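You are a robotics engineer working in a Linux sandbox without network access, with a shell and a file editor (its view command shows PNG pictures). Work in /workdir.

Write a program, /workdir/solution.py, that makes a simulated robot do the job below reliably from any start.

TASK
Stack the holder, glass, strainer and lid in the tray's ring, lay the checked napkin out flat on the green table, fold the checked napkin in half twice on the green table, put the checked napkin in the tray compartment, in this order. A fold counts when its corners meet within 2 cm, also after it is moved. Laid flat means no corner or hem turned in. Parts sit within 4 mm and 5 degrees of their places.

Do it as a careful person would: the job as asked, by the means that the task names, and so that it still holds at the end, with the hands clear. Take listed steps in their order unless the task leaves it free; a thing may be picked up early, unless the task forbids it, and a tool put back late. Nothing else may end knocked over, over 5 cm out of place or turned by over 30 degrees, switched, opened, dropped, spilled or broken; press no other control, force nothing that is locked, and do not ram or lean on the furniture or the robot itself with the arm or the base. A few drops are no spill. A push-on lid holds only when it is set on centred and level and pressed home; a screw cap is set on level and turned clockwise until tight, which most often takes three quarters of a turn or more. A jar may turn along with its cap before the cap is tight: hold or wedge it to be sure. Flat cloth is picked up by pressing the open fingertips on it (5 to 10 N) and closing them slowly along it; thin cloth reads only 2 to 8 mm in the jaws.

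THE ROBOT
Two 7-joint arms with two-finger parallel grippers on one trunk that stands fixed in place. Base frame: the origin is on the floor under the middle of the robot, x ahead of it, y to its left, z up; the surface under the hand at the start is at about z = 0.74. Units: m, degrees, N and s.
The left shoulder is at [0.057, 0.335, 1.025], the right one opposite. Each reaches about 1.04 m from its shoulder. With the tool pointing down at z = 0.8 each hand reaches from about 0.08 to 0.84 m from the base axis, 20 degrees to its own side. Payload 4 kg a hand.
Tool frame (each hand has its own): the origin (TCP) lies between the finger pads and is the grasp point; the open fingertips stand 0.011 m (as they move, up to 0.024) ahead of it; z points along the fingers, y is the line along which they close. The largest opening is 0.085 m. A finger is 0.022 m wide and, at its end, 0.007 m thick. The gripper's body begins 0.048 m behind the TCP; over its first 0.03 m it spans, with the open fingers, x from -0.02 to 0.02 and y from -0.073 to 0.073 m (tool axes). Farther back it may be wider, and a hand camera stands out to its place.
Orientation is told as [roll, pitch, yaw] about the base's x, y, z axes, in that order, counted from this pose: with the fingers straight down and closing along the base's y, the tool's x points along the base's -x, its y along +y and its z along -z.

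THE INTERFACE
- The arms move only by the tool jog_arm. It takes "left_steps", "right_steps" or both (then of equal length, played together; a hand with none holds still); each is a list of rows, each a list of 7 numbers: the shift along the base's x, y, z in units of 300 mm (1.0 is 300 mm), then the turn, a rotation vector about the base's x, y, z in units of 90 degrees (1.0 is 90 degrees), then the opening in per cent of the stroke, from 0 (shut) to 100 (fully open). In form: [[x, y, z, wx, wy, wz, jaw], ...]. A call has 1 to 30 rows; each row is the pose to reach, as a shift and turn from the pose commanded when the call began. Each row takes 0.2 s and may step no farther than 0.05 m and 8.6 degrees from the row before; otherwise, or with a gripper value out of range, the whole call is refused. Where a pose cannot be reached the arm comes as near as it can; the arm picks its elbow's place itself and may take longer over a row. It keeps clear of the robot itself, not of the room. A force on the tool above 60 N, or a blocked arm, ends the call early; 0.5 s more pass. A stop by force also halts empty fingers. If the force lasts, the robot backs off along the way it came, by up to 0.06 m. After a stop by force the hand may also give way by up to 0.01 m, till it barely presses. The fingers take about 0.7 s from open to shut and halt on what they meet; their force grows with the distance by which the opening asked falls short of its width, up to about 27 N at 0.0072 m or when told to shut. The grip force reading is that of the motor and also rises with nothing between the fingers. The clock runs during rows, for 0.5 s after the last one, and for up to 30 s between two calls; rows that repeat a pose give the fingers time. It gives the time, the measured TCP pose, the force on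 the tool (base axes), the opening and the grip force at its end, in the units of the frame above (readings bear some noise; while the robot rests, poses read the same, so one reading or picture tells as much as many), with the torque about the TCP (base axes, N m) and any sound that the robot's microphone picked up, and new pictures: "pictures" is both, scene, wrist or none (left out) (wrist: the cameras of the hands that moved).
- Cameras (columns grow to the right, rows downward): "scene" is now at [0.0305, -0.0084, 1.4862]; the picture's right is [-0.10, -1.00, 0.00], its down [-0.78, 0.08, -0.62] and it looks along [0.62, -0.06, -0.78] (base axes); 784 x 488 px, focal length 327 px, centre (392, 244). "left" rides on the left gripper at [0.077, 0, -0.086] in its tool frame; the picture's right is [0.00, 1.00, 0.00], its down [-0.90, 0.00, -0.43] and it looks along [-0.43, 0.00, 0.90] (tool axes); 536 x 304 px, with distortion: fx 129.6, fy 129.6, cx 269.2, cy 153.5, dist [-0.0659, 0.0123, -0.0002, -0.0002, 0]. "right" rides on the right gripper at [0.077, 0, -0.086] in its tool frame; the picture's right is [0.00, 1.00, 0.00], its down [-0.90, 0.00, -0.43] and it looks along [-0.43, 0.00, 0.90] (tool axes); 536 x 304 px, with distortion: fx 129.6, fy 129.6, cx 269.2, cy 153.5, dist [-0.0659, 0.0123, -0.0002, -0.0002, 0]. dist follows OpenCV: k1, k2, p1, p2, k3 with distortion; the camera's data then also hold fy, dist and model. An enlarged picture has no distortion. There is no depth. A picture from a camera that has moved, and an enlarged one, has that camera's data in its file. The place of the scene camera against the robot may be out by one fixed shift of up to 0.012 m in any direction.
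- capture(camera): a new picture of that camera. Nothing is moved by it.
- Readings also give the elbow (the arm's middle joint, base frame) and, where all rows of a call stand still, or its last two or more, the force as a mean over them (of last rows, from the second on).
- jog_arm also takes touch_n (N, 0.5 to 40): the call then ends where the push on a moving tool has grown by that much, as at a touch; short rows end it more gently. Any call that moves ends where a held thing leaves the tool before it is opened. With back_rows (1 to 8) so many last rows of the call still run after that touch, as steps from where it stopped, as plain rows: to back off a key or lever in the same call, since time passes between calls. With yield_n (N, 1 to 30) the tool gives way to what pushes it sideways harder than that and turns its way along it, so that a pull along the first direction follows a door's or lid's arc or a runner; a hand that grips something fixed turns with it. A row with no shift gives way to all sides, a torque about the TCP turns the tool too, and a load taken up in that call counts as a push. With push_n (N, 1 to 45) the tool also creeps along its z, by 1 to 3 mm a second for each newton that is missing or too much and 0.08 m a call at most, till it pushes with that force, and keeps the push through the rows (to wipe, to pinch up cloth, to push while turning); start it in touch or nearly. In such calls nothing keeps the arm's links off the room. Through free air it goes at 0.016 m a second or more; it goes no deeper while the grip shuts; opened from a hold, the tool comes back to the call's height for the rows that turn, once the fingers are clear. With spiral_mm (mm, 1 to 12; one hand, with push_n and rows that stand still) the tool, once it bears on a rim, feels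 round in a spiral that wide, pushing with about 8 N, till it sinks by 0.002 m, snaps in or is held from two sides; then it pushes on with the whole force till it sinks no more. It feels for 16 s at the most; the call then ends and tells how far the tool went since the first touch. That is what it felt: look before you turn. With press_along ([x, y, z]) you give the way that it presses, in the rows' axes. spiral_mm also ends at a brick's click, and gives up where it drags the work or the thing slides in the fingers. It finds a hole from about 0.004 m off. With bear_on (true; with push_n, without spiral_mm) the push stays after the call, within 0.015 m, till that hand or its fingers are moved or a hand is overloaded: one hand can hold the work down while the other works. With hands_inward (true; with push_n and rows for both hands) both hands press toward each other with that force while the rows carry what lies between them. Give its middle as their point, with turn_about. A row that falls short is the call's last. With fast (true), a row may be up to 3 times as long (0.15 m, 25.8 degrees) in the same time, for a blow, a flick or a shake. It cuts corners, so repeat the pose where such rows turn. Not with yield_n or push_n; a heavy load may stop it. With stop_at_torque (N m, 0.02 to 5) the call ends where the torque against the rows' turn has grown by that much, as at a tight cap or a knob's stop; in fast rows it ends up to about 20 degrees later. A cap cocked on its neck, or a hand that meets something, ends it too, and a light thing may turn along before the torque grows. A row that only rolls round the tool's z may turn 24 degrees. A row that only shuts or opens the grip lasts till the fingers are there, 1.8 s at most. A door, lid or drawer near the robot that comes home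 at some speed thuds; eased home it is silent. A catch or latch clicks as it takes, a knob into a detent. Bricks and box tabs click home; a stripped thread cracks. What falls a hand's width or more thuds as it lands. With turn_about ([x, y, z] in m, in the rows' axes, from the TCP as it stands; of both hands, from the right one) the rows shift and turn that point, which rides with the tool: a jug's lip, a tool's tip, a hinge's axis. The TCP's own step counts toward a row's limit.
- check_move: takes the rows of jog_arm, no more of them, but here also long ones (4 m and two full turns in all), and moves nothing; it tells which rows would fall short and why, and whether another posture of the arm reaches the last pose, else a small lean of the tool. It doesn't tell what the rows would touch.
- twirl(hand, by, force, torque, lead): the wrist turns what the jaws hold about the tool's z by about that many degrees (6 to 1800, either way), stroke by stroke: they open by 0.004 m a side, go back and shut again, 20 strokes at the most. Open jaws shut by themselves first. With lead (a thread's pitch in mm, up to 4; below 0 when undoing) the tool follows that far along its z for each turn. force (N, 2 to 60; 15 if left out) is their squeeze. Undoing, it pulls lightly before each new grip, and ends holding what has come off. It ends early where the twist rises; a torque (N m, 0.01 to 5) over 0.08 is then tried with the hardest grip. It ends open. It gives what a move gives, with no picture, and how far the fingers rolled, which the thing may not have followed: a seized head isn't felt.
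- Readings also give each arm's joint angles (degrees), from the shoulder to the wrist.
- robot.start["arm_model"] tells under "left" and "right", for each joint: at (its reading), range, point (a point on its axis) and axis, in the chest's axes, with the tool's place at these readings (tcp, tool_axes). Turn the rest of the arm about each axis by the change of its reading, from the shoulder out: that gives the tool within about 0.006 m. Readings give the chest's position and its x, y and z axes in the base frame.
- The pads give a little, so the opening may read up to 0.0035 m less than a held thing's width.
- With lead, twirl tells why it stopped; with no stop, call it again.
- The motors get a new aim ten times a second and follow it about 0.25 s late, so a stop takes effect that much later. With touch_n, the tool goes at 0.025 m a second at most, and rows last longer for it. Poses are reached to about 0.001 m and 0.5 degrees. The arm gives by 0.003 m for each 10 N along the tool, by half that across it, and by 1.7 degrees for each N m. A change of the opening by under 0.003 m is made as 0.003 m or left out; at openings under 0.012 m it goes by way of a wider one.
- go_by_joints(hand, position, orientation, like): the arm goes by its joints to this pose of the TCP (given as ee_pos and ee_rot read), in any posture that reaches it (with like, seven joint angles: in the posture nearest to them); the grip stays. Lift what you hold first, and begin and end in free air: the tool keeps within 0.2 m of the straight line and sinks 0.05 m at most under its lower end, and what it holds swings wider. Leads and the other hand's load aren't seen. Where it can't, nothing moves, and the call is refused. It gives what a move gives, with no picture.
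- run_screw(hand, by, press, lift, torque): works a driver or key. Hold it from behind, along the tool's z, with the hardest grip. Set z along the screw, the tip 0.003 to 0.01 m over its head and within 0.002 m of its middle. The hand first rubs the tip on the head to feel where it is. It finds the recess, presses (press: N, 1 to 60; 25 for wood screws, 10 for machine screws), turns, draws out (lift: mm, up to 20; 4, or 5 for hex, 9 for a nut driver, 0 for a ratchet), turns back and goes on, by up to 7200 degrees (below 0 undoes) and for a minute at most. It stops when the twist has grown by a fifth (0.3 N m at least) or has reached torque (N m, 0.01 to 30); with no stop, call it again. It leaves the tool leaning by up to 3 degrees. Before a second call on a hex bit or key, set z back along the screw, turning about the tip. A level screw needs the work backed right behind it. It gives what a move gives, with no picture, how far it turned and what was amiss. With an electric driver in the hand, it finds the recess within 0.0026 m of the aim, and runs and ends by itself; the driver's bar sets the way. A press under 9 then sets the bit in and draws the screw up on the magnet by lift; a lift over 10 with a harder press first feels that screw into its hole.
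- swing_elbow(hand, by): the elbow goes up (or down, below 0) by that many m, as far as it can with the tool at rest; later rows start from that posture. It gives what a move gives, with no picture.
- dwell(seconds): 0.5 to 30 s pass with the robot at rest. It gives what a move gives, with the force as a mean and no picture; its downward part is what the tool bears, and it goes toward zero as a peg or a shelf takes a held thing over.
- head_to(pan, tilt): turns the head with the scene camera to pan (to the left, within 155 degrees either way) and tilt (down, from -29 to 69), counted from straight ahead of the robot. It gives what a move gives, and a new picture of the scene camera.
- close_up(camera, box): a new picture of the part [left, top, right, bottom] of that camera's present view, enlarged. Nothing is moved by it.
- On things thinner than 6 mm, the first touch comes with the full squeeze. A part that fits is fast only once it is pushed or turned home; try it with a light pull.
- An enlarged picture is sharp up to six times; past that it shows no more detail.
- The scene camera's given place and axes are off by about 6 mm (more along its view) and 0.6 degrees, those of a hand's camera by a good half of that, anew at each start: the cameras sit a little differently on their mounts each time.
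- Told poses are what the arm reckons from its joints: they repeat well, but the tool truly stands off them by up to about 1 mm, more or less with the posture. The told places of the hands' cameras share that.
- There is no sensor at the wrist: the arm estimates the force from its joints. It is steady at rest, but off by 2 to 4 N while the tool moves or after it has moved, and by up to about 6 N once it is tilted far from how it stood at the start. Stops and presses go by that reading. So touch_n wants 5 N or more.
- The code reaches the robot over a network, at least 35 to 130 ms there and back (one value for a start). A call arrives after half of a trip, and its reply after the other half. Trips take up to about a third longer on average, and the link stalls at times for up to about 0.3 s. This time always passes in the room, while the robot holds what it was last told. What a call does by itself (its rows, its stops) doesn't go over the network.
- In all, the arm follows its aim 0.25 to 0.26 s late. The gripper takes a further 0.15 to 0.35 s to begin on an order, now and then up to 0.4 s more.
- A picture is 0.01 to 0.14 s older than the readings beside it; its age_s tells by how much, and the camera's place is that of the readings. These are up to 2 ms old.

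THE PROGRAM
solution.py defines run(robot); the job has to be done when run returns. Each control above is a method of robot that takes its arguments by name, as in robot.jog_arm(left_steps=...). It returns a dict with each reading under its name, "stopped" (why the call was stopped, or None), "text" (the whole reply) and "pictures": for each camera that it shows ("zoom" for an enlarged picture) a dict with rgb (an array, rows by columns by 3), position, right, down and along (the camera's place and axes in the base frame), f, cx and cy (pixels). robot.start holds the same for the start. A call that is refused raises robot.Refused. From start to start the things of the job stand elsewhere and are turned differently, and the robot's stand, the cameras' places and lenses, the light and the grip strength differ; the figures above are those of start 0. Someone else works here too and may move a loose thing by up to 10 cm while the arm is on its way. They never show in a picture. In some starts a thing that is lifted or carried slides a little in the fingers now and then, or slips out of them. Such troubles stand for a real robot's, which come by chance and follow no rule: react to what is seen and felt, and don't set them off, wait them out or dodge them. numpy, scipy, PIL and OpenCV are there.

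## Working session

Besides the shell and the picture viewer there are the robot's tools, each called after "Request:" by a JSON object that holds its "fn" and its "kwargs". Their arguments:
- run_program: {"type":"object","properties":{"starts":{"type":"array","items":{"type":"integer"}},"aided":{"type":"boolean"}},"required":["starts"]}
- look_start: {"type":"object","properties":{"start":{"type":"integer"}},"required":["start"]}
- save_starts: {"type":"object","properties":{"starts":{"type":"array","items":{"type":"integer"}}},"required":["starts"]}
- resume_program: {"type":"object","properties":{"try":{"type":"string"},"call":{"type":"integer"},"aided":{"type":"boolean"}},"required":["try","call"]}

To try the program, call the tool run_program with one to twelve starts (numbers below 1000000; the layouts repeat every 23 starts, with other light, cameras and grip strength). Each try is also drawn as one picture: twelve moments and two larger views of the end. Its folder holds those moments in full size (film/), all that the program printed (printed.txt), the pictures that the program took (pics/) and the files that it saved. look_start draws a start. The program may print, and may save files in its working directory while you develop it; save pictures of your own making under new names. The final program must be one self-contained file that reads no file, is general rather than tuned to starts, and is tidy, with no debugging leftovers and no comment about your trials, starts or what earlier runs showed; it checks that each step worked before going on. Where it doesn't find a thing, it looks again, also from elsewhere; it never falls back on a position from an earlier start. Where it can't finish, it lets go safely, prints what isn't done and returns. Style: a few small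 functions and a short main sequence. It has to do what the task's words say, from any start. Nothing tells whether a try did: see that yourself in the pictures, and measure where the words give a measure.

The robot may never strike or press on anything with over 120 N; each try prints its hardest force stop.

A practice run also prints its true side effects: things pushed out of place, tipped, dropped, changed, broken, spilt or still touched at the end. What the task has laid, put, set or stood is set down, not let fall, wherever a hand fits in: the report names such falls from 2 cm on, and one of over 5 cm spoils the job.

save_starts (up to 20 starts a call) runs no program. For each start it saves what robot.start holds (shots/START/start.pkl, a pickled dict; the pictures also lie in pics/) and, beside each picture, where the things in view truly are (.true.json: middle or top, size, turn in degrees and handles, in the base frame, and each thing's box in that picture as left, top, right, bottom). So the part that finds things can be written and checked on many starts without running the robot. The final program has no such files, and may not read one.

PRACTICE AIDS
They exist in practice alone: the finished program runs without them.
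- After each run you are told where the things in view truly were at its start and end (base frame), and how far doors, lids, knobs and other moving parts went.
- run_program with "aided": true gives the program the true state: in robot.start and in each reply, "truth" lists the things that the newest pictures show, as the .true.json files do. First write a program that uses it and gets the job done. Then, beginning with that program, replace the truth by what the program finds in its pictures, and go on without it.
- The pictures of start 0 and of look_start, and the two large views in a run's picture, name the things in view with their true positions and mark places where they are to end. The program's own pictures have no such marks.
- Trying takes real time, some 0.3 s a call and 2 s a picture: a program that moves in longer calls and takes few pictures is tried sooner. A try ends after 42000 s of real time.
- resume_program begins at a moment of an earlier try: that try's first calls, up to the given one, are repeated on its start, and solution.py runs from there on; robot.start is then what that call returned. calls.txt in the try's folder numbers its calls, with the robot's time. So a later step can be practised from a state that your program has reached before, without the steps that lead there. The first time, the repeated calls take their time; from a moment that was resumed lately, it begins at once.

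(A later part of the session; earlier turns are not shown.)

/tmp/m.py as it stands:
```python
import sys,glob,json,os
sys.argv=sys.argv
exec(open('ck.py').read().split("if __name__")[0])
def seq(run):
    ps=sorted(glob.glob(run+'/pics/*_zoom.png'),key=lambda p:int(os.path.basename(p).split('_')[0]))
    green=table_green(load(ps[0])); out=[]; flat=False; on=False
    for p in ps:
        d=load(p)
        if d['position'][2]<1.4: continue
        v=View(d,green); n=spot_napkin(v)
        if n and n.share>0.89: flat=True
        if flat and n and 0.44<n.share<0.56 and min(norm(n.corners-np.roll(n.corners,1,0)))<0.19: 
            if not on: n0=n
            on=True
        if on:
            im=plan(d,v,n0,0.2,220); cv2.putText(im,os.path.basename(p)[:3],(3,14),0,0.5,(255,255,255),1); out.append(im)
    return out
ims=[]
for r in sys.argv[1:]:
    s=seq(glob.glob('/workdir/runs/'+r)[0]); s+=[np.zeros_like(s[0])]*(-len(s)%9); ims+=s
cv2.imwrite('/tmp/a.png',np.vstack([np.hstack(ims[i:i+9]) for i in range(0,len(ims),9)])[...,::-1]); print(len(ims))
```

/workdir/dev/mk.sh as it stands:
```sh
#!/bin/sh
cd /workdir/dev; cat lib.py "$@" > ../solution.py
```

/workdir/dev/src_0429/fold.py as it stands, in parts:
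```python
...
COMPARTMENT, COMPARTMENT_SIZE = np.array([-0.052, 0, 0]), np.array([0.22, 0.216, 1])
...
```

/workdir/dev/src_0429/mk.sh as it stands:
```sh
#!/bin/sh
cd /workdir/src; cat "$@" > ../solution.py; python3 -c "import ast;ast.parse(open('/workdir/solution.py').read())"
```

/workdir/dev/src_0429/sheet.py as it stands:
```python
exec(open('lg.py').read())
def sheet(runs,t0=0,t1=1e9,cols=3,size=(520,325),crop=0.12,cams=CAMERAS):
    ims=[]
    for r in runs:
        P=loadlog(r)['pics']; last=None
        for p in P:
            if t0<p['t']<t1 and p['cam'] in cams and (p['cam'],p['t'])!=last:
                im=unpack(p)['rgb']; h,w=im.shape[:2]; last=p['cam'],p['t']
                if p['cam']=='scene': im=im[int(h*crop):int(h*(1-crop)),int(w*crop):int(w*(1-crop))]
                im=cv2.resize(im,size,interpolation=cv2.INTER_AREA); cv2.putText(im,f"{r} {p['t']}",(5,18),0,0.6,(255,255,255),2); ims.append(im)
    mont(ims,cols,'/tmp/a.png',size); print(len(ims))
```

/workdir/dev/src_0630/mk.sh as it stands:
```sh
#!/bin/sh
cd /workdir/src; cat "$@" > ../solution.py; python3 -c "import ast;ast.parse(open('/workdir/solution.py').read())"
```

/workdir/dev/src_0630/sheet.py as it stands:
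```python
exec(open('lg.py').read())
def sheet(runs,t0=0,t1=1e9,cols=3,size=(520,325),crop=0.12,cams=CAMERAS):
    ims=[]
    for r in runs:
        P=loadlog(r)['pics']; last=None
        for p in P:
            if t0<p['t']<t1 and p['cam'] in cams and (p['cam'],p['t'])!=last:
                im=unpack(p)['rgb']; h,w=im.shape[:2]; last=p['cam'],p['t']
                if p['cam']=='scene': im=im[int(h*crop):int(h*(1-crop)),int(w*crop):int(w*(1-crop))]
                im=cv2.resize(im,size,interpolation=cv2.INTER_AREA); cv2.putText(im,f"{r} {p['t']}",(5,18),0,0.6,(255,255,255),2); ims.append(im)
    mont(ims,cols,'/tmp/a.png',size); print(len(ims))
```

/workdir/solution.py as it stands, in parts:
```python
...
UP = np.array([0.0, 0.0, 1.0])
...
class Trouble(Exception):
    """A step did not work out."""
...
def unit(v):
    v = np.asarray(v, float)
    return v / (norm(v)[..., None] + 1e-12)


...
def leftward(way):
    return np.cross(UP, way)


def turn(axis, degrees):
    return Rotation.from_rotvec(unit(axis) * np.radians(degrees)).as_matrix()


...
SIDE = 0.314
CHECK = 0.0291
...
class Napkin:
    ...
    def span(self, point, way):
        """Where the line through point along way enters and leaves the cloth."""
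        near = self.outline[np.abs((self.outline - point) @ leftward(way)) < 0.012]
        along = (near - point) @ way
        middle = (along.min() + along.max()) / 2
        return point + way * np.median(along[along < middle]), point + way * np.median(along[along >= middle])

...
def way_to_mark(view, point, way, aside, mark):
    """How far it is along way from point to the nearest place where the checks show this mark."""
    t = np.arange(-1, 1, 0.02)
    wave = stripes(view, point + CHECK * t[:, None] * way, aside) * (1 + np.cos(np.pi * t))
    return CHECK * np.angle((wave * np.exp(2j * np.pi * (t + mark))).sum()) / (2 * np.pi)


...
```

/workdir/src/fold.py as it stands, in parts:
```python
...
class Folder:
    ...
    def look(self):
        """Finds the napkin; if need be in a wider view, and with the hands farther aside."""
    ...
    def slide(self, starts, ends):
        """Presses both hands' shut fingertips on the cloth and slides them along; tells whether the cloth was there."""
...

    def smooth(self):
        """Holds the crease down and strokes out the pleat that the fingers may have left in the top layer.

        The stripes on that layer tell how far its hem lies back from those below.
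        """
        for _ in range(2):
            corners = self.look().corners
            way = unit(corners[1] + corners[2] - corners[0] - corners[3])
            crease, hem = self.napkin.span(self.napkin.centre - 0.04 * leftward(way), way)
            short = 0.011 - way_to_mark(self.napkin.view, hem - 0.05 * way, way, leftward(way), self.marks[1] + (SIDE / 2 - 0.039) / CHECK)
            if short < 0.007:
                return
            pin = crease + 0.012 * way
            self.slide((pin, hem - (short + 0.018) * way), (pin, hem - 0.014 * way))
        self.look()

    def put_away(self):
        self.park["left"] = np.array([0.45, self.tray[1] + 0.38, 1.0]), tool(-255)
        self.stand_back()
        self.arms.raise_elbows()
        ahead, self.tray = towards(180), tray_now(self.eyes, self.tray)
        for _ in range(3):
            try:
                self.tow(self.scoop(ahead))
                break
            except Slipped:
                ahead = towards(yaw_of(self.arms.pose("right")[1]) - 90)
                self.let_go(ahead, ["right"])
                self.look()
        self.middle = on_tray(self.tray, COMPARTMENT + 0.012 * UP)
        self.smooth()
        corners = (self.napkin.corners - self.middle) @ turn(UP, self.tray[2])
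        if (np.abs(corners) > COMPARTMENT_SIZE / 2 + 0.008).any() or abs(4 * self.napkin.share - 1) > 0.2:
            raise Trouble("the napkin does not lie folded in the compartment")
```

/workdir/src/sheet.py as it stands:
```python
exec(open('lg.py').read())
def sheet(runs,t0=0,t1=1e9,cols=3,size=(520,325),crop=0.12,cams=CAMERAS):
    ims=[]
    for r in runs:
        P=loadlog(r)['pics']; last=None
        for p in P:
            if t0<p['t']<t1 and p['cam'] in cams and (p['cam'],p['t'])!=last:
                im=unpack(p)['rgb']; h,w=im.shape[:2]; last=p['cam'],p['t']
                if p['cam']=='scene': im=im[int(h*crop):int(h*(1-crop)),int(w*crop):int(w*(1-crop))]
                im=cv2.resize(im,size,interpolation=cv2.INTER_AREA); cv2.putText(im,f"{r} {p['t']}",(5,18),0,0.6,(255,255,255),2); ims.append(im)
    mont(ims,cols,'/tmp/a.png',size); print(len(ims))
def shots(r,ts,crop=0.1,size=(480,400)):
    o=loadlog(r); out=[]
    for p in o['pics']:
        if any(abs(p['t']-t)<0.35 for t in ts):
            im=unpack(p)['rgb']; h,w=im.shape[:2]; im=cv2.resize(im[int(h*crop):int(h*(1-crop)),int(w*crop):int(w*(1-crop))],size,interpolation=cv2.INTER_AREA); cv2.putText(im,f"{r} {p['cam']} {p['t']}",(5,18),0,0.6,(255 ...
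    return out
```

View /tmp/a.png

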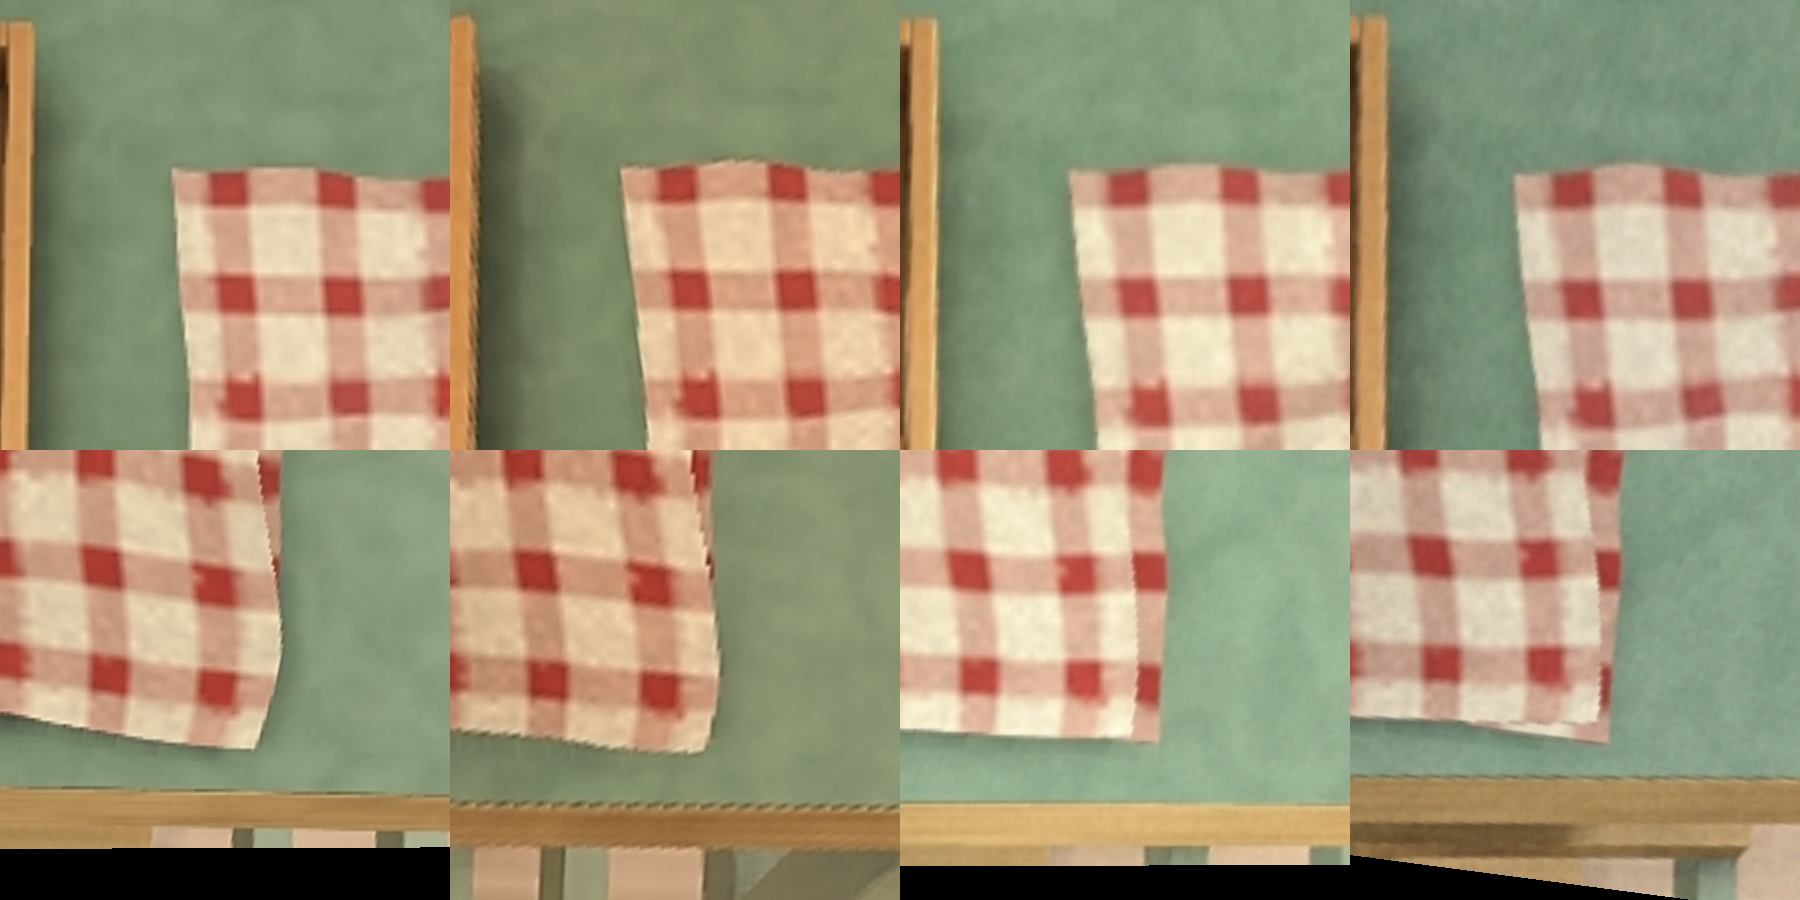

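```bash
cd /workdir/src; python3 - <<'E'
s=open('fold.py').read()
a=s.index('    def smooth(self'); b=s.index('    def put_away')
s=s[:a]+'''    def check_in_tray(self):
        corners = (self.look().corners - self.middle) @ turn(UP, self.tray[2])
        if (np.abs(corners) > COMPARTMENT_SIZE / 2 + 0.008).any() or abs(4 * self.napkin.share - 1) > 0.2:
            raise Trouble("the napkin does not lie folded in the compartment")

    def smooth(self):
        """Holds the crease down and strokes out the top layer, if its stripes show that its hem lies back from the rest."""
        napkin = self.napkin
        way = unit(napkin.corners[1] + napkin.corners[2] - napkin.corners[0] - napkin.corners[3])
        crease, hem = napkin.span(napkin.centre - 0.04 * leftward(way), way)
        mark = self.marks[1] + (SIDE / 2 - 0.039) / CHECK
        short = 0.011 - way_to_mark(napkin.view, hem - 0.05 * way, way, leftward(way), mark)
        if short > 0.007:
            pin = crease + 0.012 * way
            self.slide((pin, hem - (short + 0.018) * way), (pin, hem - 0.014 * way))
            self.check_in_tray()

'''+s[b:]
a=s.index('        self.smooth()\n')
s=s[:a]+'        self.check_in_tray()\n        self.smooth()\n'
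open('fold.py','w').write(s)
E
./mk.sh $(cat ALL); awk 'length>125' ../solution.py; python3 -m pyflakes ../solution.py 2>/dev/null; tail -22 ../solution.py | head -3; tail -20 fold.py; cp ../solution.py old/solution_126.py; wc -l ../solution.py
```

```text
    """Does the job, pausing after each of its steps."""
    stacker = Stacker(arms, eyes, survey(arms, eyes))
    yield stacker.build()
            pin = crease + 0.012 * way
            self.slide((pin, hem - (short + 0.018) * way), (pin, hem - 0.014 * way))
            self.check_in_tray()

    def put_away(self):
        self.park["left"] = np.array([0.45, self.tray[1] + 0.38, 1.0]), tool(-255)
        self.stand_back()
        self.arms.raise_elbows()
        ahead, self.tray = towards(180), tray_now(self.eyes, self.tray)
        for _ in range(3):
            try:
                self.tow(self.scoop(ahead))
                break
            except Slipped:
                ahead = towards(yaw_of(self.arms.pose("right")[1]) - 90)
                self.let_go(ahead, ["right"])
                self.look()
        self.middle = on_tray(self.tray, COMPARTMENT + 0.012 * UP)
        self.check_in_tray()
        self.smooth()
1692 ../solution.py
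```

Request:
{"fn": "run_program", "kwargs": {"starts": [415,416,417,418,419,420,421,422,423,424,425,460]}}

```text
start 415: the program ran to its end; ended at 353 s after 246 calls; force stops 0; side effects: none; picture: runs/126_start415/film.png
truly, at the start (base frame, m): glass holder middle [0.712, 0.372, 0.774], turned 6.0 degrees; tea glass middle [0.578, 0.415, 0.795], turned -13.0 degrees; tea strainer middle [0.47, 0.384, 0.783], turned -90.0 degrees; strainer lid middle [0.389, 0.403, 0.766], turned 74.0 degrees; checked napkin middle [0.562, -0.107, 0.751], its own corners [[0.485, 0.031, 0.741], [0.366, -0.135, 0.741], [0.649, -0.214, 0.741], [0.757, -0.072, 0.741]], 57% lying open; green table top [0.665, 0.11, 0.74], turned -90.0 degrees; tray compartment top [0.478, 0.195, 0.746], turned -90.0 degrees; narrow board middle [0.525, 0.384, 0.746], turned -90.0 degrees; tea tray middle [0.53, 0.195, 0.75], turned -90.0 degrees
truly, at the end (base frame, m): glass holder middle [0.645, 0.183, 0.775], turned -59.0 degrees; tea glass middle [0.639, 0.196, 0.801], turned 70.0 degrees; tea strainer middle [0.638, 0.197, 0.824], turned -101.0 degrees; strainer lid middle [0.639, 0.196, 0.863], turned 74.0 degrees; checked napkin middle [0.476, 0.203, 0.749], its own corners [[0.401, 0.124, 0.747], [0.405, 0.125, 0.753], [0.405, 0.129, 0.75], [0.401, 0.125, 0.748]], 27% lying open; green table top [0.665, 0.11, 0.74], turned -90.0 degrees; tray compartment top [0.478, 0.195, 0.746], turned -90.0 degrees; narrow board middle [0.525, 0.384, 0.746], turned -90.0 degrees
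truly, parts that move: work kitchen light switch turns from 0 (shut) to 14 (open) degrees: 14 at the start, 14 to 14 on the way, 14 at the end
The job is done.

start 416: the program ran to its end; ended at 302 s after 195 calls; force stops 0; side effects: none; picture: runs/126_start416/film.png
truly, at the start (base frame, m): glass holder middle [0.749, 0.306, 0.781], turned 66.0 degrees; tea glass middle [0.658, 0.25, 0.795], turned -90.0 degrees; tea strainer middle [0.575, 0.25, 0.783], turned -90.0 degrees; strainer lid middle [0.496, 0.31, 0.763], turned -103.0 degrees; checked napkin middle [0.634, -0.294, 0.752], its own corners [[0.567, -0.177, 0.741], [0.437, -0.3, 0.741], [0.71, -0.409, 0.741], [0.832, -0.28, 0.741]], 56% lying open; green table top [0.765, -0.04, 0.74], turned -90.0 degrees; tray compartment top [0.578, 0.045, 0.746], turned -90.0 degrees; narrow board middle [0.63, 0.25, 0.746], turned -90.0 degrees; tea tray middle [0.63, 0.045, 0.75], turned -90.0 degrees
truly, at the end (base frame, m): glass holder middle [0.736, 0.057, 0.775], turned 112.0 degrees; tea glass middle [0.74, 0.045, 0.801], turned -73.0 degrees; tea strainer middle [0.742, 0.045, 0.824], turned -90.0 degrees; strainer lid middle [0.742, 0.045, 0.863], turned -119.0 degrees; checked napkin middle [0.576, 0.05, 0.749], its own corners [[0.5, -0.024, 0.747], [0.506, -0.03, 0.751], [0.508, -0.026, 0.749], [0.498, -0.026, 0.748]], 27% lying open; green table top [0.765, -0.04, 0.74], turned -90.0 degrees; tray compartment top [0.578, 0.045, 0.746], turned -90.0 degrees; narrow board middle [0.63, 0.25, 0.746], turned -90.0 degrees
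truly, parts that move: work kitchen light switch turns from 0 (shut) to 14 (open) degrees: 14 at the start, 14 to 14 on the way, 14 at the end; shoe brush drawer slides from 0 (shut) to 192 (open) mm: 0 at the start, 0 to 0 on the way, 0 at the end
The job is done.

start 417: the program ran to its end; ended at 294 s after 206 calls; force stops 0; side effects: none; picture: runs/126_start417/film.png
truly, at the start (base frame, m): glass holder middle [0.725, 0.345, 0.781], turned -28.0 degrees; tea glass middle [0.616, 0.324, 0.795], turned -86.0 degrees; tea strainer middle [0.533, 0.319, 0.783], turned -86.0 degrees; strainer lid middle [0.447, 0.345, 0.766], turned 120.0 degrees; checked napkin middle [0.639, -0.208, 0.752], its own corners [[0.576, -0.089, 0.74], [0.441, -0.213, 0.741], [0.714, -0.323, 0.741], [0.837, -0.195, 0.741]], 56% lying open; green table top [0.715, 0.01, 0.74], turned -90.0 degrees; tray compartment top [0.528, 0.095, 0.746], turned -90.0 degrees; narrow board middle [0.588, 0.322, 0.746], turned -86.0 degrees; tea tray middle [0.58, 0.095, 0.75], turned -90.0 degrees
truly, at the end (base frame, m): glass holder middle [0.701, 0.103, 0.775], turned 41.0 degrees; tea glass middle [0.69, 0.094, 0.801], turned -87.0 degrees; tea strainer middle [0.691, 0.094, 0.824], turned -86.0 degrees; strainer lid middle [0.692, 0.094, 0.863], turned 128.0 degrees; checked napkin middle [0.524, 0.103, 0.749], its own corners [[0.448, 0.027, 0.747], [0.455, 0.022, 0.75], [0.457, 0.027, 0.749], [0.445, 0.026, 0.748]], 27% lying open; green table top [0.715, 0.01, 0.74], turned -90.0 degrees; tray compartment top [0.528, 0.095, 0.746], turned -90.0 degrees; narrow board middle [0.588, 0.322, 0.746], turned -86.0 degrees
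truly, parts that move: work kitchen light switch turns from 0 (shut) to 14 (open) degrees: 14 at the start, 14 to 14 on the way, 14 at the end; shoe brush drawer slides from 0 (shut) to 192 (open) mm: 0 at the start, 0 to 0 on the way, 0 at the end
The job is done.

start 418: the program ran to its end; ended at 307 s after 209 calls; force stops 0; side effects: none; picture: runs/126_start418/film.png
truly, at the start (base frame, m): glass holder middle [0.757, 0.297, 0.781], turned -31.0 degrees; tea glass middle [0.642, 0.241, 0.795], turned -90.0 degrees; tea strainer middle [0.559, 0.241, 0.783], turned -90.0 degrees; strainer lid middle [0.467, 0.233, 0.766], turned -126.0 degrees; checked napkin middle [0.623, -0.239, 0.751], its own corners [[0.542, -0.101, 0.741], [0.428, -0.27, 0.741], [0.712, -0.345, 0.741], [0.818, -0.202, 0.741]], 57% lying open; green table top [0.765, -0.04, 0.74], turned -90.0 degrees; tray compartment top [0.578, 0.045, 0.746], turned -90.0 degrees; tea tray middle [0.63, 0.045, 0.75], turned -90.0 degrees
truly, at the end (base frame, m): glass holder middle [0.749, 0.036, 0.775], turned -46.0 degrees; tea glass middle [0.74, 0.046, 0.801], turned -89.0 degrees; tea strainer middle [0.741, 0.046, 0.824], turned -90.0 degrees; strainer lid middle [0.74, 0.045, 0.863], turned -126.0 degrees; checked napkin middle [0.574, 0.053, 0.749], its own corners [[0.495, -0.024, 0.747], [0.507, -0.026, 0.755], [0.506, -0.026, 0.75], [0.494, -0.023, 0.747]], 28% lying open; green table top [0.765, -0.04, 0.74], turned -90.0 degrees; tray compartment top [0.578, 0.045, 0.746], turned -90.0 degrees; narrow board middle [0.614, 0.241, 0.746], turned -90.0 degrees
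truly, parts that move: shoe brush drawer slides from 0 (shut) to 192 (open) mm: 0 at the start, 0 to 0 on the way, 0 at the end; work kitchen light switch turns from 0 (shut) to 14 (open) degrees: 14 at the start, 14 to 14 on the way, 14 at the end
The job is done.

start 419: the program ran to its end; ended at 282 s after 197 calls; force stops 0; side effects: none; picture: runs/126_start419/film.png
truly, at the start (base frame, m): glass holder middle [0.727, 0.334, 0.781], turned -103.0 degrees; tea glass middle [0.639, 0.361, 0.795], turned -103.0 degrees; tea strainer middle [0.558, 0.38, 0.783], turned -103.0 degrees; strainer lid middle [0.485, 0.397, 0.766], turned -103.0 degrees; checked napkin middle [0.629, -0.196, 0.751], its own corners [[0.565, -0.05, 0.741], [0.432, -0.204, 0.741], [0.705, -0.308, 0.741], [0.827, -0.18, 0.741]], 57% lying open; green table top [0.715, 0.06, 0.74], turned -90.0 degrees; tray compartment top [0.528, 0.145, 0.746], turned -90.0 degrees; narrow board middle [0.611, 0.367, 0.746], turned -103.0 degrees; tea tray middle [0.58, 0.145, 0.75], turned -90.0 degrees
truly, at the end (base frame, m): glass holder middle [0.693, 0.132, 0.775], turned -70.0 degrees; tea glass middle [0.688, 0.144, 0.801], turned -105.0 degrees; tea strainer middle [0.689, 0.144, 0.824], turned -103.0 degrees; strainer lid middle [0.689, 0.144, 0.863], turned -103.0 degrees; checked napkin middle [0.525, 0.157, 0.749], its own corners [[0.448, 0.078, 0.747], [0.455, 0.076, 0.754], [0.456, 0.08, 0.749], [0.449, 0.078, 0.748]], 27% lying open; green table top [0.715, 0.06, 0.74], turned -90.0 degrees; tray compartment top [0.527, 0.145, 0.746], turned -90.0 degrees; narrow board middle [0.611, 0.367, 0.746], turned -103.0 degrees
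truly, parts that move: work kitchen light switch turns from 0 (shut) to 14 (open) degrees: 14 at the start, 14 to 14 on the way, 14 at the end
The job is done.

start 420: the program ran to its end; ended at 345 s after 230 calls; force stops 0; side effects: none; picture: runs/126_start420/film.png
truly, at the start (base frame, m): glass holder middle [0.777, 0.372, 0.776], turned 22.0 degrees; tea glass middle [0.672, 0.272, 0.795], turned -98.0 degrees; tea strainer middle [0.592, 0.304, 0.783], turned -90.0 degrees; strainer lid middle [0.491, 0.316, 0.766], turned 114.0 degrees; checked napkin middle [0.642, -0.208, 0.751], its own corners [[0.565, -0.07, 0.741], [0.446, -0.236, 0.741], [0.729, -0.315, 0.741], [0.837, -0.173, 0.741]], 57% lying open; green table top [0.765, 0.01, 0.74], turned -90.0 degrees; tray compartment top [0.578, 0.095, 0.746], turned -90.0 degrees; narrow board middle [0.647, 0.304, 0.746], turned -90.0 degrees; tea tray middle [0.63, 0.095, 0.75], turned -90.0 degrees
truly, at the end (base frame, m): glass holder middle [0.75, 0.087, 0.775], turned -36.0 degrees; tea glass middle [0.739, 0.095, 0.801], turned -98.0 degrees; tea strainer middle [0.739, 0.095, 0.824], turned -93.0 degrees; strainer lid middle [0.739, 0.095, 0.863], turned 114.0 degrees; checked napkin middle [0.576, 0.107, 0.749], its own corners [[0.506, 0.024, 0.747], [0.507, 0.025, 0.75], [0.507, 0.03, 0.749], [0.502, 0.025, 0.747]], 27% lying open; green table top [0.765, 0.01, 0.74], turned -90.0 degrees; tray compartment top [0.578, 0.095, 0.746], turned -90.0 degrees; narrow board middle [0.647, 0.304, 0.746], turned -90.0 degrees
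truly, parts that move: work kitchen light switch turns from 0 (shut) to 14 (open) degrees: 14 at the start, 14 to 14 on the way, 14 at the end; shoe brush drawer slides from 0 (shut) to 192 (open) mm: 0 at the start, 0 to 0 on the way, 0 at the end
The job is done.

start 421: the program ran to its end; ended at 308 s after 203 calls; force stops 0; side effects: none; picture: runs/126_start421/film.png
truly, at the start (base frame, m): glass holder middle [0.737, 0.384, 0.781], turned 103.0 degrees; tea glass middle [0.612, 0.44, 0.795], turned 26.0 degrees; tea strainer middle [0.5, 0.398, 0.783], turned -90.0 degrees; strainer lid middle [0.416, 0.385, 0.766], turned 75.0 degrees; checked napkin middle [0.581, -0.125, 0.751], its own corners [[0.513, 0.02, 0.741], [0.383, -0.137, 0.741], [0.66, -0.237, 0.741], [0.778, -0.106, 0.741]], 57% lying open; green table top [0.715, 0.11, 0.74], turned -90.0 degrees; tray compartment top [0.528, 0.195, 0.746], turned -90.0 degrees; narrow board middle [0.58, 0.4, 0.746], turned -90.0 degrees; tea tray middle [0.58, 0.195, 0.75], turned -90.0 degrees
truly, at the end (base frame, m): glass holder middle [0.685, 0.207, 0.775], turned 110.0 degrees; tea glass middle [0.689, 0.195, 0.801], turned 38.0 degrees; tea strainer middle [0.689, 0.195, 0.824], turned -88.0 degrees; strainer lid middle [0.689, 0.194, 0.863], turned 74.0 degrees; checked napkin middle [0.525, 0.208, 0.749], its own corners [[0.452, 0.126, 0.747], [0.455, 0.13, 0.751], [0.457, 0.131, 0.75], [0.452, 0.128, 0.748]], 27% lying open; green table top [0.715, 0.11, 0.74], turned -90.0 degrees; tray compartment top [0.528, 0.195, 0.746], turned -90.0 degrees; narrow board middle [0.58, 0.4, 0.746], turned -90.0 degrees
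The job is done.

start 422: the program ran to its end; ended at 610 s after 389 calls; force stops 0; side effects: none; picture: runs/126_start422/film.png
truly, at the start (base frame, m): glass holder middle [0.71, 0.41, 0.781], turned -175.0 degrees; tea glass middle [0.607, 0.386, 0.795], turned -93.0 degrees; tea strainer middle [0.524, 0.389, 0.783], turned -93.0 degrees; strainer lid middle [0.405, 0.379, 0.764], turned -83.0 degrees; checked napkin middle [0.64, -0.091, 0.752], its own corners [[0.557, 0.015, 0.741], [0.445, -0.126, 0.741], [0.732, -0.193, 0.741], [0.834, -0.049, 0.741]], 56% lying open; green table top [0.715, 0.11, 0.74], turned -90.0 degrees; tray compartment top [0.528, 0.195, 0.746], turned -90.0 degrees; narrow board middle [0.579, 0.387, 0.746], turned -93.0 degrees; tea tray middle [0.58, 0.195, 0.75], turned -90.0 degrees
truly, at the end (base frame, m): glass holder middle [0.684, 0.208, 0.775], turned 113.0 degrees; tea glass middle [0.69, 0.196, 0.801], turned -81.0 degrees; tea strainer middle [0.69, 0.196, 0.824], turned -88.0 degrees; strainer lid middle [0.69, 0.195, 0.863], turned -163.0 degrees; checked napkin middle [0.531, 0.206, 0.749], its own corners [[0.456, 0.126, 0.747], [0.473, 0.122, 0.751], [0.482, 0.117, 0.749], [0.46, 0.119, 0.747]], 28% lying open; green table top [0.715, 0.11, 0.74], turned -90.0 degrees; tray compartment top [0.528, 0.195, 0.746], turned -90.0 degrees; narrow board middle [0.579, 0.387, 0.746], turned -93.0 degrees
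truly, parts that move: work kitchen light switch turns from 0 (shut) to 14 (open) degrees: 14 at the start, 14 to 14 on the way, 14 at the end
The job is done.

start 423: the program ran to its end; ended at 281 s after 199 calls; force stops 0; side effects: none; picture: runs/126_start423/film.png
truly, at the start (base frame, m): glass holder middle [0.715, 0.295, 0.781], turned 126.0 degrees; tea glass middle [0.617, 0.291, 0.795], turned -89.0 degrees; tea strainer middle [0.509, 0.339, 0.783], turned -1.0 degrees; strainer lid middle [0.416, 0.312, 0.764], turned -89.0 degrees; checked napkin middle [0.666, -0.23, 0.751], its own corners [[0.591, -0.117, 0.74], [0.469, -0.248, 0.741], [0.751, -0.339, 0.741], [0.862, -0.201, 0.741]], 56% lying open; green table top [0.715, 0.01, 0.74], turned -90.0 degrees; tray compartment top [0.528, 0.095, 0.746], turned -90.0 degrees; narrow board middle [0.589, 0.291, 0.746], turned -89.0 degrees; tea tray middle [0.58, 0.095, 0.75], turned -90.0 degrees
truly, at the end (base frame, m): glass holder middle [0.685, 0.107, 0.775], turned 105.0 degrees; tea glass middle [0.69, 0.095, 0.801], turned -46.0 degrees; tea strainer middle [0.69, 0.096, 0.824], turned -2.0 degrees; strainer lid middle [0.689, 0.095, 0.863], turned 27.0 degrees; checked napkin middle [0.524, 0.107, 0.749], its own corners [[0.449, 0.031, 0.747], [0.453, 0.026, 0.751], [0.455, 0.029, 0.749], [0.452, 0.026, 0.747]], 27% lying open; green table top [0.715, 0.01, 0.74], turned -90.0 degrees; tray compartment top [0.528, 0.095, 0.746], turned -90.0 degrees; narrow board middle [0.589, 0.291, 0.746], turned -89.0 degrees
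The job is done.

start 424: the program ran to its end; ended at 299 s after 208 calls; force stops 0; side effects: none; picture: runs/126_start424/film.png
truly, at the start (base frame, m): glass holder middle [0.788, 0.284, 0.781], turned 33.0 degrees; tea glass middle [0.66, 0.287, 0.795], turned -92.0 degrees; tea strainer middle [0.577, 0.29, 0.783], turned -92.0 degrees; strainer lid middle [0.475, 0.351, 0.764], turned 128.0 degrees; checked napkin middle [0.713, -0.197, 0.752], its own corners [[0.604, -0.117, 0.74], [0.537, -0.286, 0.741], [0.83, -0.269, 0.741], [0.887, -0.101, 0.741]], 56% lying open; green table top [0.765, 0.01, 0.74], turned -90.0 degrees; tray compartment top [0.578, 0.095, 0.746], turned -90.0 degrees; narrow board middle [0.632, 0.288, 0.746], turned -92.0 degrees; tea tray middle [0.63, 0.095, 0.75], turned -90.0 degrees
truly, at the end (base frame, m): glass holder middle [0.75, 0.088, 0.775], turned -37.0 degrees; tea glass middle [0.741, 0.096, 0.801], turned -81.0 degrees; tea strainer middle [0.74, 0.097, 0.824], turned -93.0 degrees; strainer lid middle [0.74, 0.096, 0.863], turned 96.0 degrees; checked napkin middle [0.569, 0.099, 0.749], its own corners [[0.496, 0.028, 0.747], [0.486, 0.042, 0.751], [0.497, 0.018, 0.75], [0.489, 0.029, 0.747]], 27% lying open; green table top [0.765, 0.01, 0.74], turned -90.0 degrees; tray compartment top [0.578, 0.095, 0.746], turned -90.0 degrees; narrow board middle [0.632, 0.288, 0.746], turned -92.0 degrees
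The job is done.

start 425: the program ran to its end; ended at 291 s after 198 calls; force stops 0; side effects: none; picture: runs/126_start425/film.png
truly, at the start (base frame, m): glass holder middle [0.782, 0.239, 0.781], turned 29.0 degrees; tea glass middle [0.66, 0.256, 0.795], turned -89.0 degrees; tea strainer middle [0.577, 0.255, 0.783], turned -89.0 degrees; strainer lid middle [0.474, 0.264, 0.766], turned 79.0 degrees; checked napkin middle [0.706, -0.291, 0.751], its own corners [[0.594, -0.214, 0.741], [0.532, -0.385, 0.741], [0.824, -0.359, 0.741], [0.878, -0.192, 0.741]], 56% lying open; green table top [0.765, -0.04, 0.74], turned -90.0 degrees; tray compartment top [0.578, 0.045, 0.746], turned -90.0 degrees; narrow board middle [0.632, 0.256, 0.746], turned -89.0 degrees; tea tray middle [0.63, 0.045, 0.75], turned -90.0 degrees
truly, at the end (base frame, m): glass holder middle [0.75, 0.037, 0.775], turned -35.0 degrees; tea glass middle [0.739, 0.045, 0.801], turned -79.0 degrees; tea strainer middle [0.74, 0.044, 0.824], turned -89.0 degrees; strainer lid middle [0.74, 0.044, 0.863], turned 81.0 degrees; checked napkin middle [0.577, 0.057, 0.749], its own corners [[0.503, -0.02, 0.747], [0.512, -0.025, 0.752], [0.514, -0.022, 0.749], [0.501, -0.021, 0.748]], 27% lying open; green table top [0.765, -0.04, 0.74], turned -90.0 degrees; tray compartment top [0.577, 0.045, 0.746], turned -90.0 degrees; narrow board middle [0.632, 0.256, 0.746], turned -89.0 degrees
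The job is done.

start 460: the program ran to its end; ended at 288 s after 206 calls; force stops 0; side effects: none; picture: runs/126_start460/film.png
truly, at the start (base frame, m): glass holder middle [0.759, 0.194, 0.779], turned 115.0 degrees; tea glass middle [0.621, 0.229, 0.795], turned 45.0 degrees; tea strainer middle [0.531, 0.211, 0.783], turned -92.0 degrees; strainer lid middle [0.412, 0.24, 0.763], turned -164.0 degrees; checked napkin middle [0.632, -0.328, 0.751], its own corners [[0.587, -0.175, 0.741], [0.435, -0.311, 0.741], [0.694, -0.449, 0.741], [0.83, -0.337, 0.741]], 57% lying open; green table top [0.715, -0.09, 0.74], turned -90.0 degrees; tray compartment top [0.528, -0.005, 0.746], turned -90.0 degrees; narrow board middle [0.586, 0.209, 0.746], turned -92.0 degrees; tea tray middle [0.58, -0.005, 0.75], turned -90.0 degrees
truly, at the end (base frame, m): glass holder middle [0.685, 0.008, 0.775], turned 107.0 degrees; tea glass middle [0.689, -0.006, 0.801], turned 55.0 degrees; tea strainer middle [0.689, -0.005, 0.824], turned -93.0 degrees; strainer lid middle [0.689, -0.005, 0.863], turned -49.0 degrees; checked napkin middle [0.52, 0.008, 0.749], its own corners [[0.446, -0.069, 0.747], [0.449, -0.071, 0.752], [0.45, -0.067, 0.75], [0.443, -0.07, 0.748]], 27% lying open; green table top [0.715, -0.09, 0.74], turned -90.0 degrees; tray compartment top [0.528, -0.005, 0.746], turned -90.0 degrees; narrow board middle [0.586, 0.209, 0.746], turned -92.0 degrees
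The job is done.
```

```bash
cd /workdir/src; for s in 422 424; do echo $s; awk '{print $1,$4}' ../runs/126_start$s/calls.txt | awk '{c=substr($2,1,1); if(c!=p){printf " %s@%s",c,$1}; p=c}' | cut -c 280-1100; echo; done; python3 /tmp/m.py 126_start422 || echo nom; cp /tmp/a.png /tmp/b.png; python3 ck.py 126; python3 sf.py 126
```

```text
422
0 j@121 c@122 j@123 c@128 j@129 c@131 j@132 c@137 j@138 c@140 j@141 c@146 j@147 c@149 j@152 c@153 j@154 c@166 j@167 c@169 j@171 c@172 j@173 c@180 j@181 c@183 j@184 c@189 j@190 s@191 j@192 c@193 j@194 c@199 j@200 c@202 j@204 c@205 j@206 c@215 j@216 c@218 j@219 c@224 j@225 c@227 j@228 c@233 j@234 c@236 j@238 c@239 j@240 c@252 j@253 c@255 j@256 c@261 j@262 c@264 j@265 c@270 j@271 c@273 j@275 c@276 j@277 c@287 j@288 c@290 j@291 c@296 j@297 c@299 j@300 c@305 j@306 c@308 j@310 c@311 j@312 c@321 j@322 c@324 j@325 c@330 j@331 c@333 j@334 c@339 j@340 s@341 j@342 c@343 j@345 c@346 j@347 c@357 j@358 s@359 c@360 j@361 c@364 j@365 c@366 j@367 c@377 j@378 s@379 j@380 c@381 j@382 c@387

424
21 j@122 c@124 j@125 c@130 j@131 c@133 j@134 c@139 j@140 c@142 j@145 c@146 j@147 c@158 j@159 s@160 j@161 c@162 j@164 c@165 j@166 c@176 j@177 s@178 c@179 j@180 c@183 j@184 c@185 j@186 c@196 j@197 s@198 j@199 c@200 j@201 c@206

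45
415 {'flat': 0.956, 'f1': 0.494, 'f2': 0.246, 'end': 0.26}
416 {'flat': 0.947, 'f1': 0.489, 'f2': 0.244, 'end': 0.267}
417 {'flat': 0.984, 'f1': 0.506, 'f2': 0.256, 'end': 0.273}
418 {'flat': 0.978, 'f1': 0.504, 'f2': 0.253, 'end': 0.274}
419 {'flat': 0.989, 'f1': 0.507, 'f2': 0.252, 'end': 0.267}
420 {'flat': 0.961, 'f1': 0.493, 'f2': 0.246, 'end': 0.262}
421 {'flat': 0.929, 'f1': 0.48, 'f2': 0.236, 'end': 0.255}
422 {'flat': 0.989, 'f1': 0.503, 'f2': 0.258, 'end': 0.293}
423 {'flat': 1.012, 'f1': 0.522, 'f2': 0.26, 'end': 0.271}
424 {'flat': 0.981, 'f1': 0.505, 'f2': 0.255, 'end': 0.27}
425 {'flat': 0.99, 'f1': 0.508, 'f2': 0.256, 'end': 0.272}
460 {'flat': 0.953, 'f1': 0.486, 'f2': 0.236, 'end': 0.254}
126_start415 [-0.19 -0.19] seen 17
126_start416 [-0.19 -0.19] seen 19
126_start417 [-0.19 -0.19] seen 19
126_start418 [-0.19 -0.19] seen 24
126_start419 [-0.19 -0.19] seen 18
126_start420 [-0.19 -0.19] seen 17
126_start421 [-0.19 -0.19] seen 17
126_start422 [-0.19 -0.19] seen 25
126_start423 [-0.19 -0.19] seen 18
126_start424 [-0.19 -0.19] seen -1
126_start425 [-0.19 -0.19] seen 19
126_start460 [-0.19 -0.19] seen 17
```

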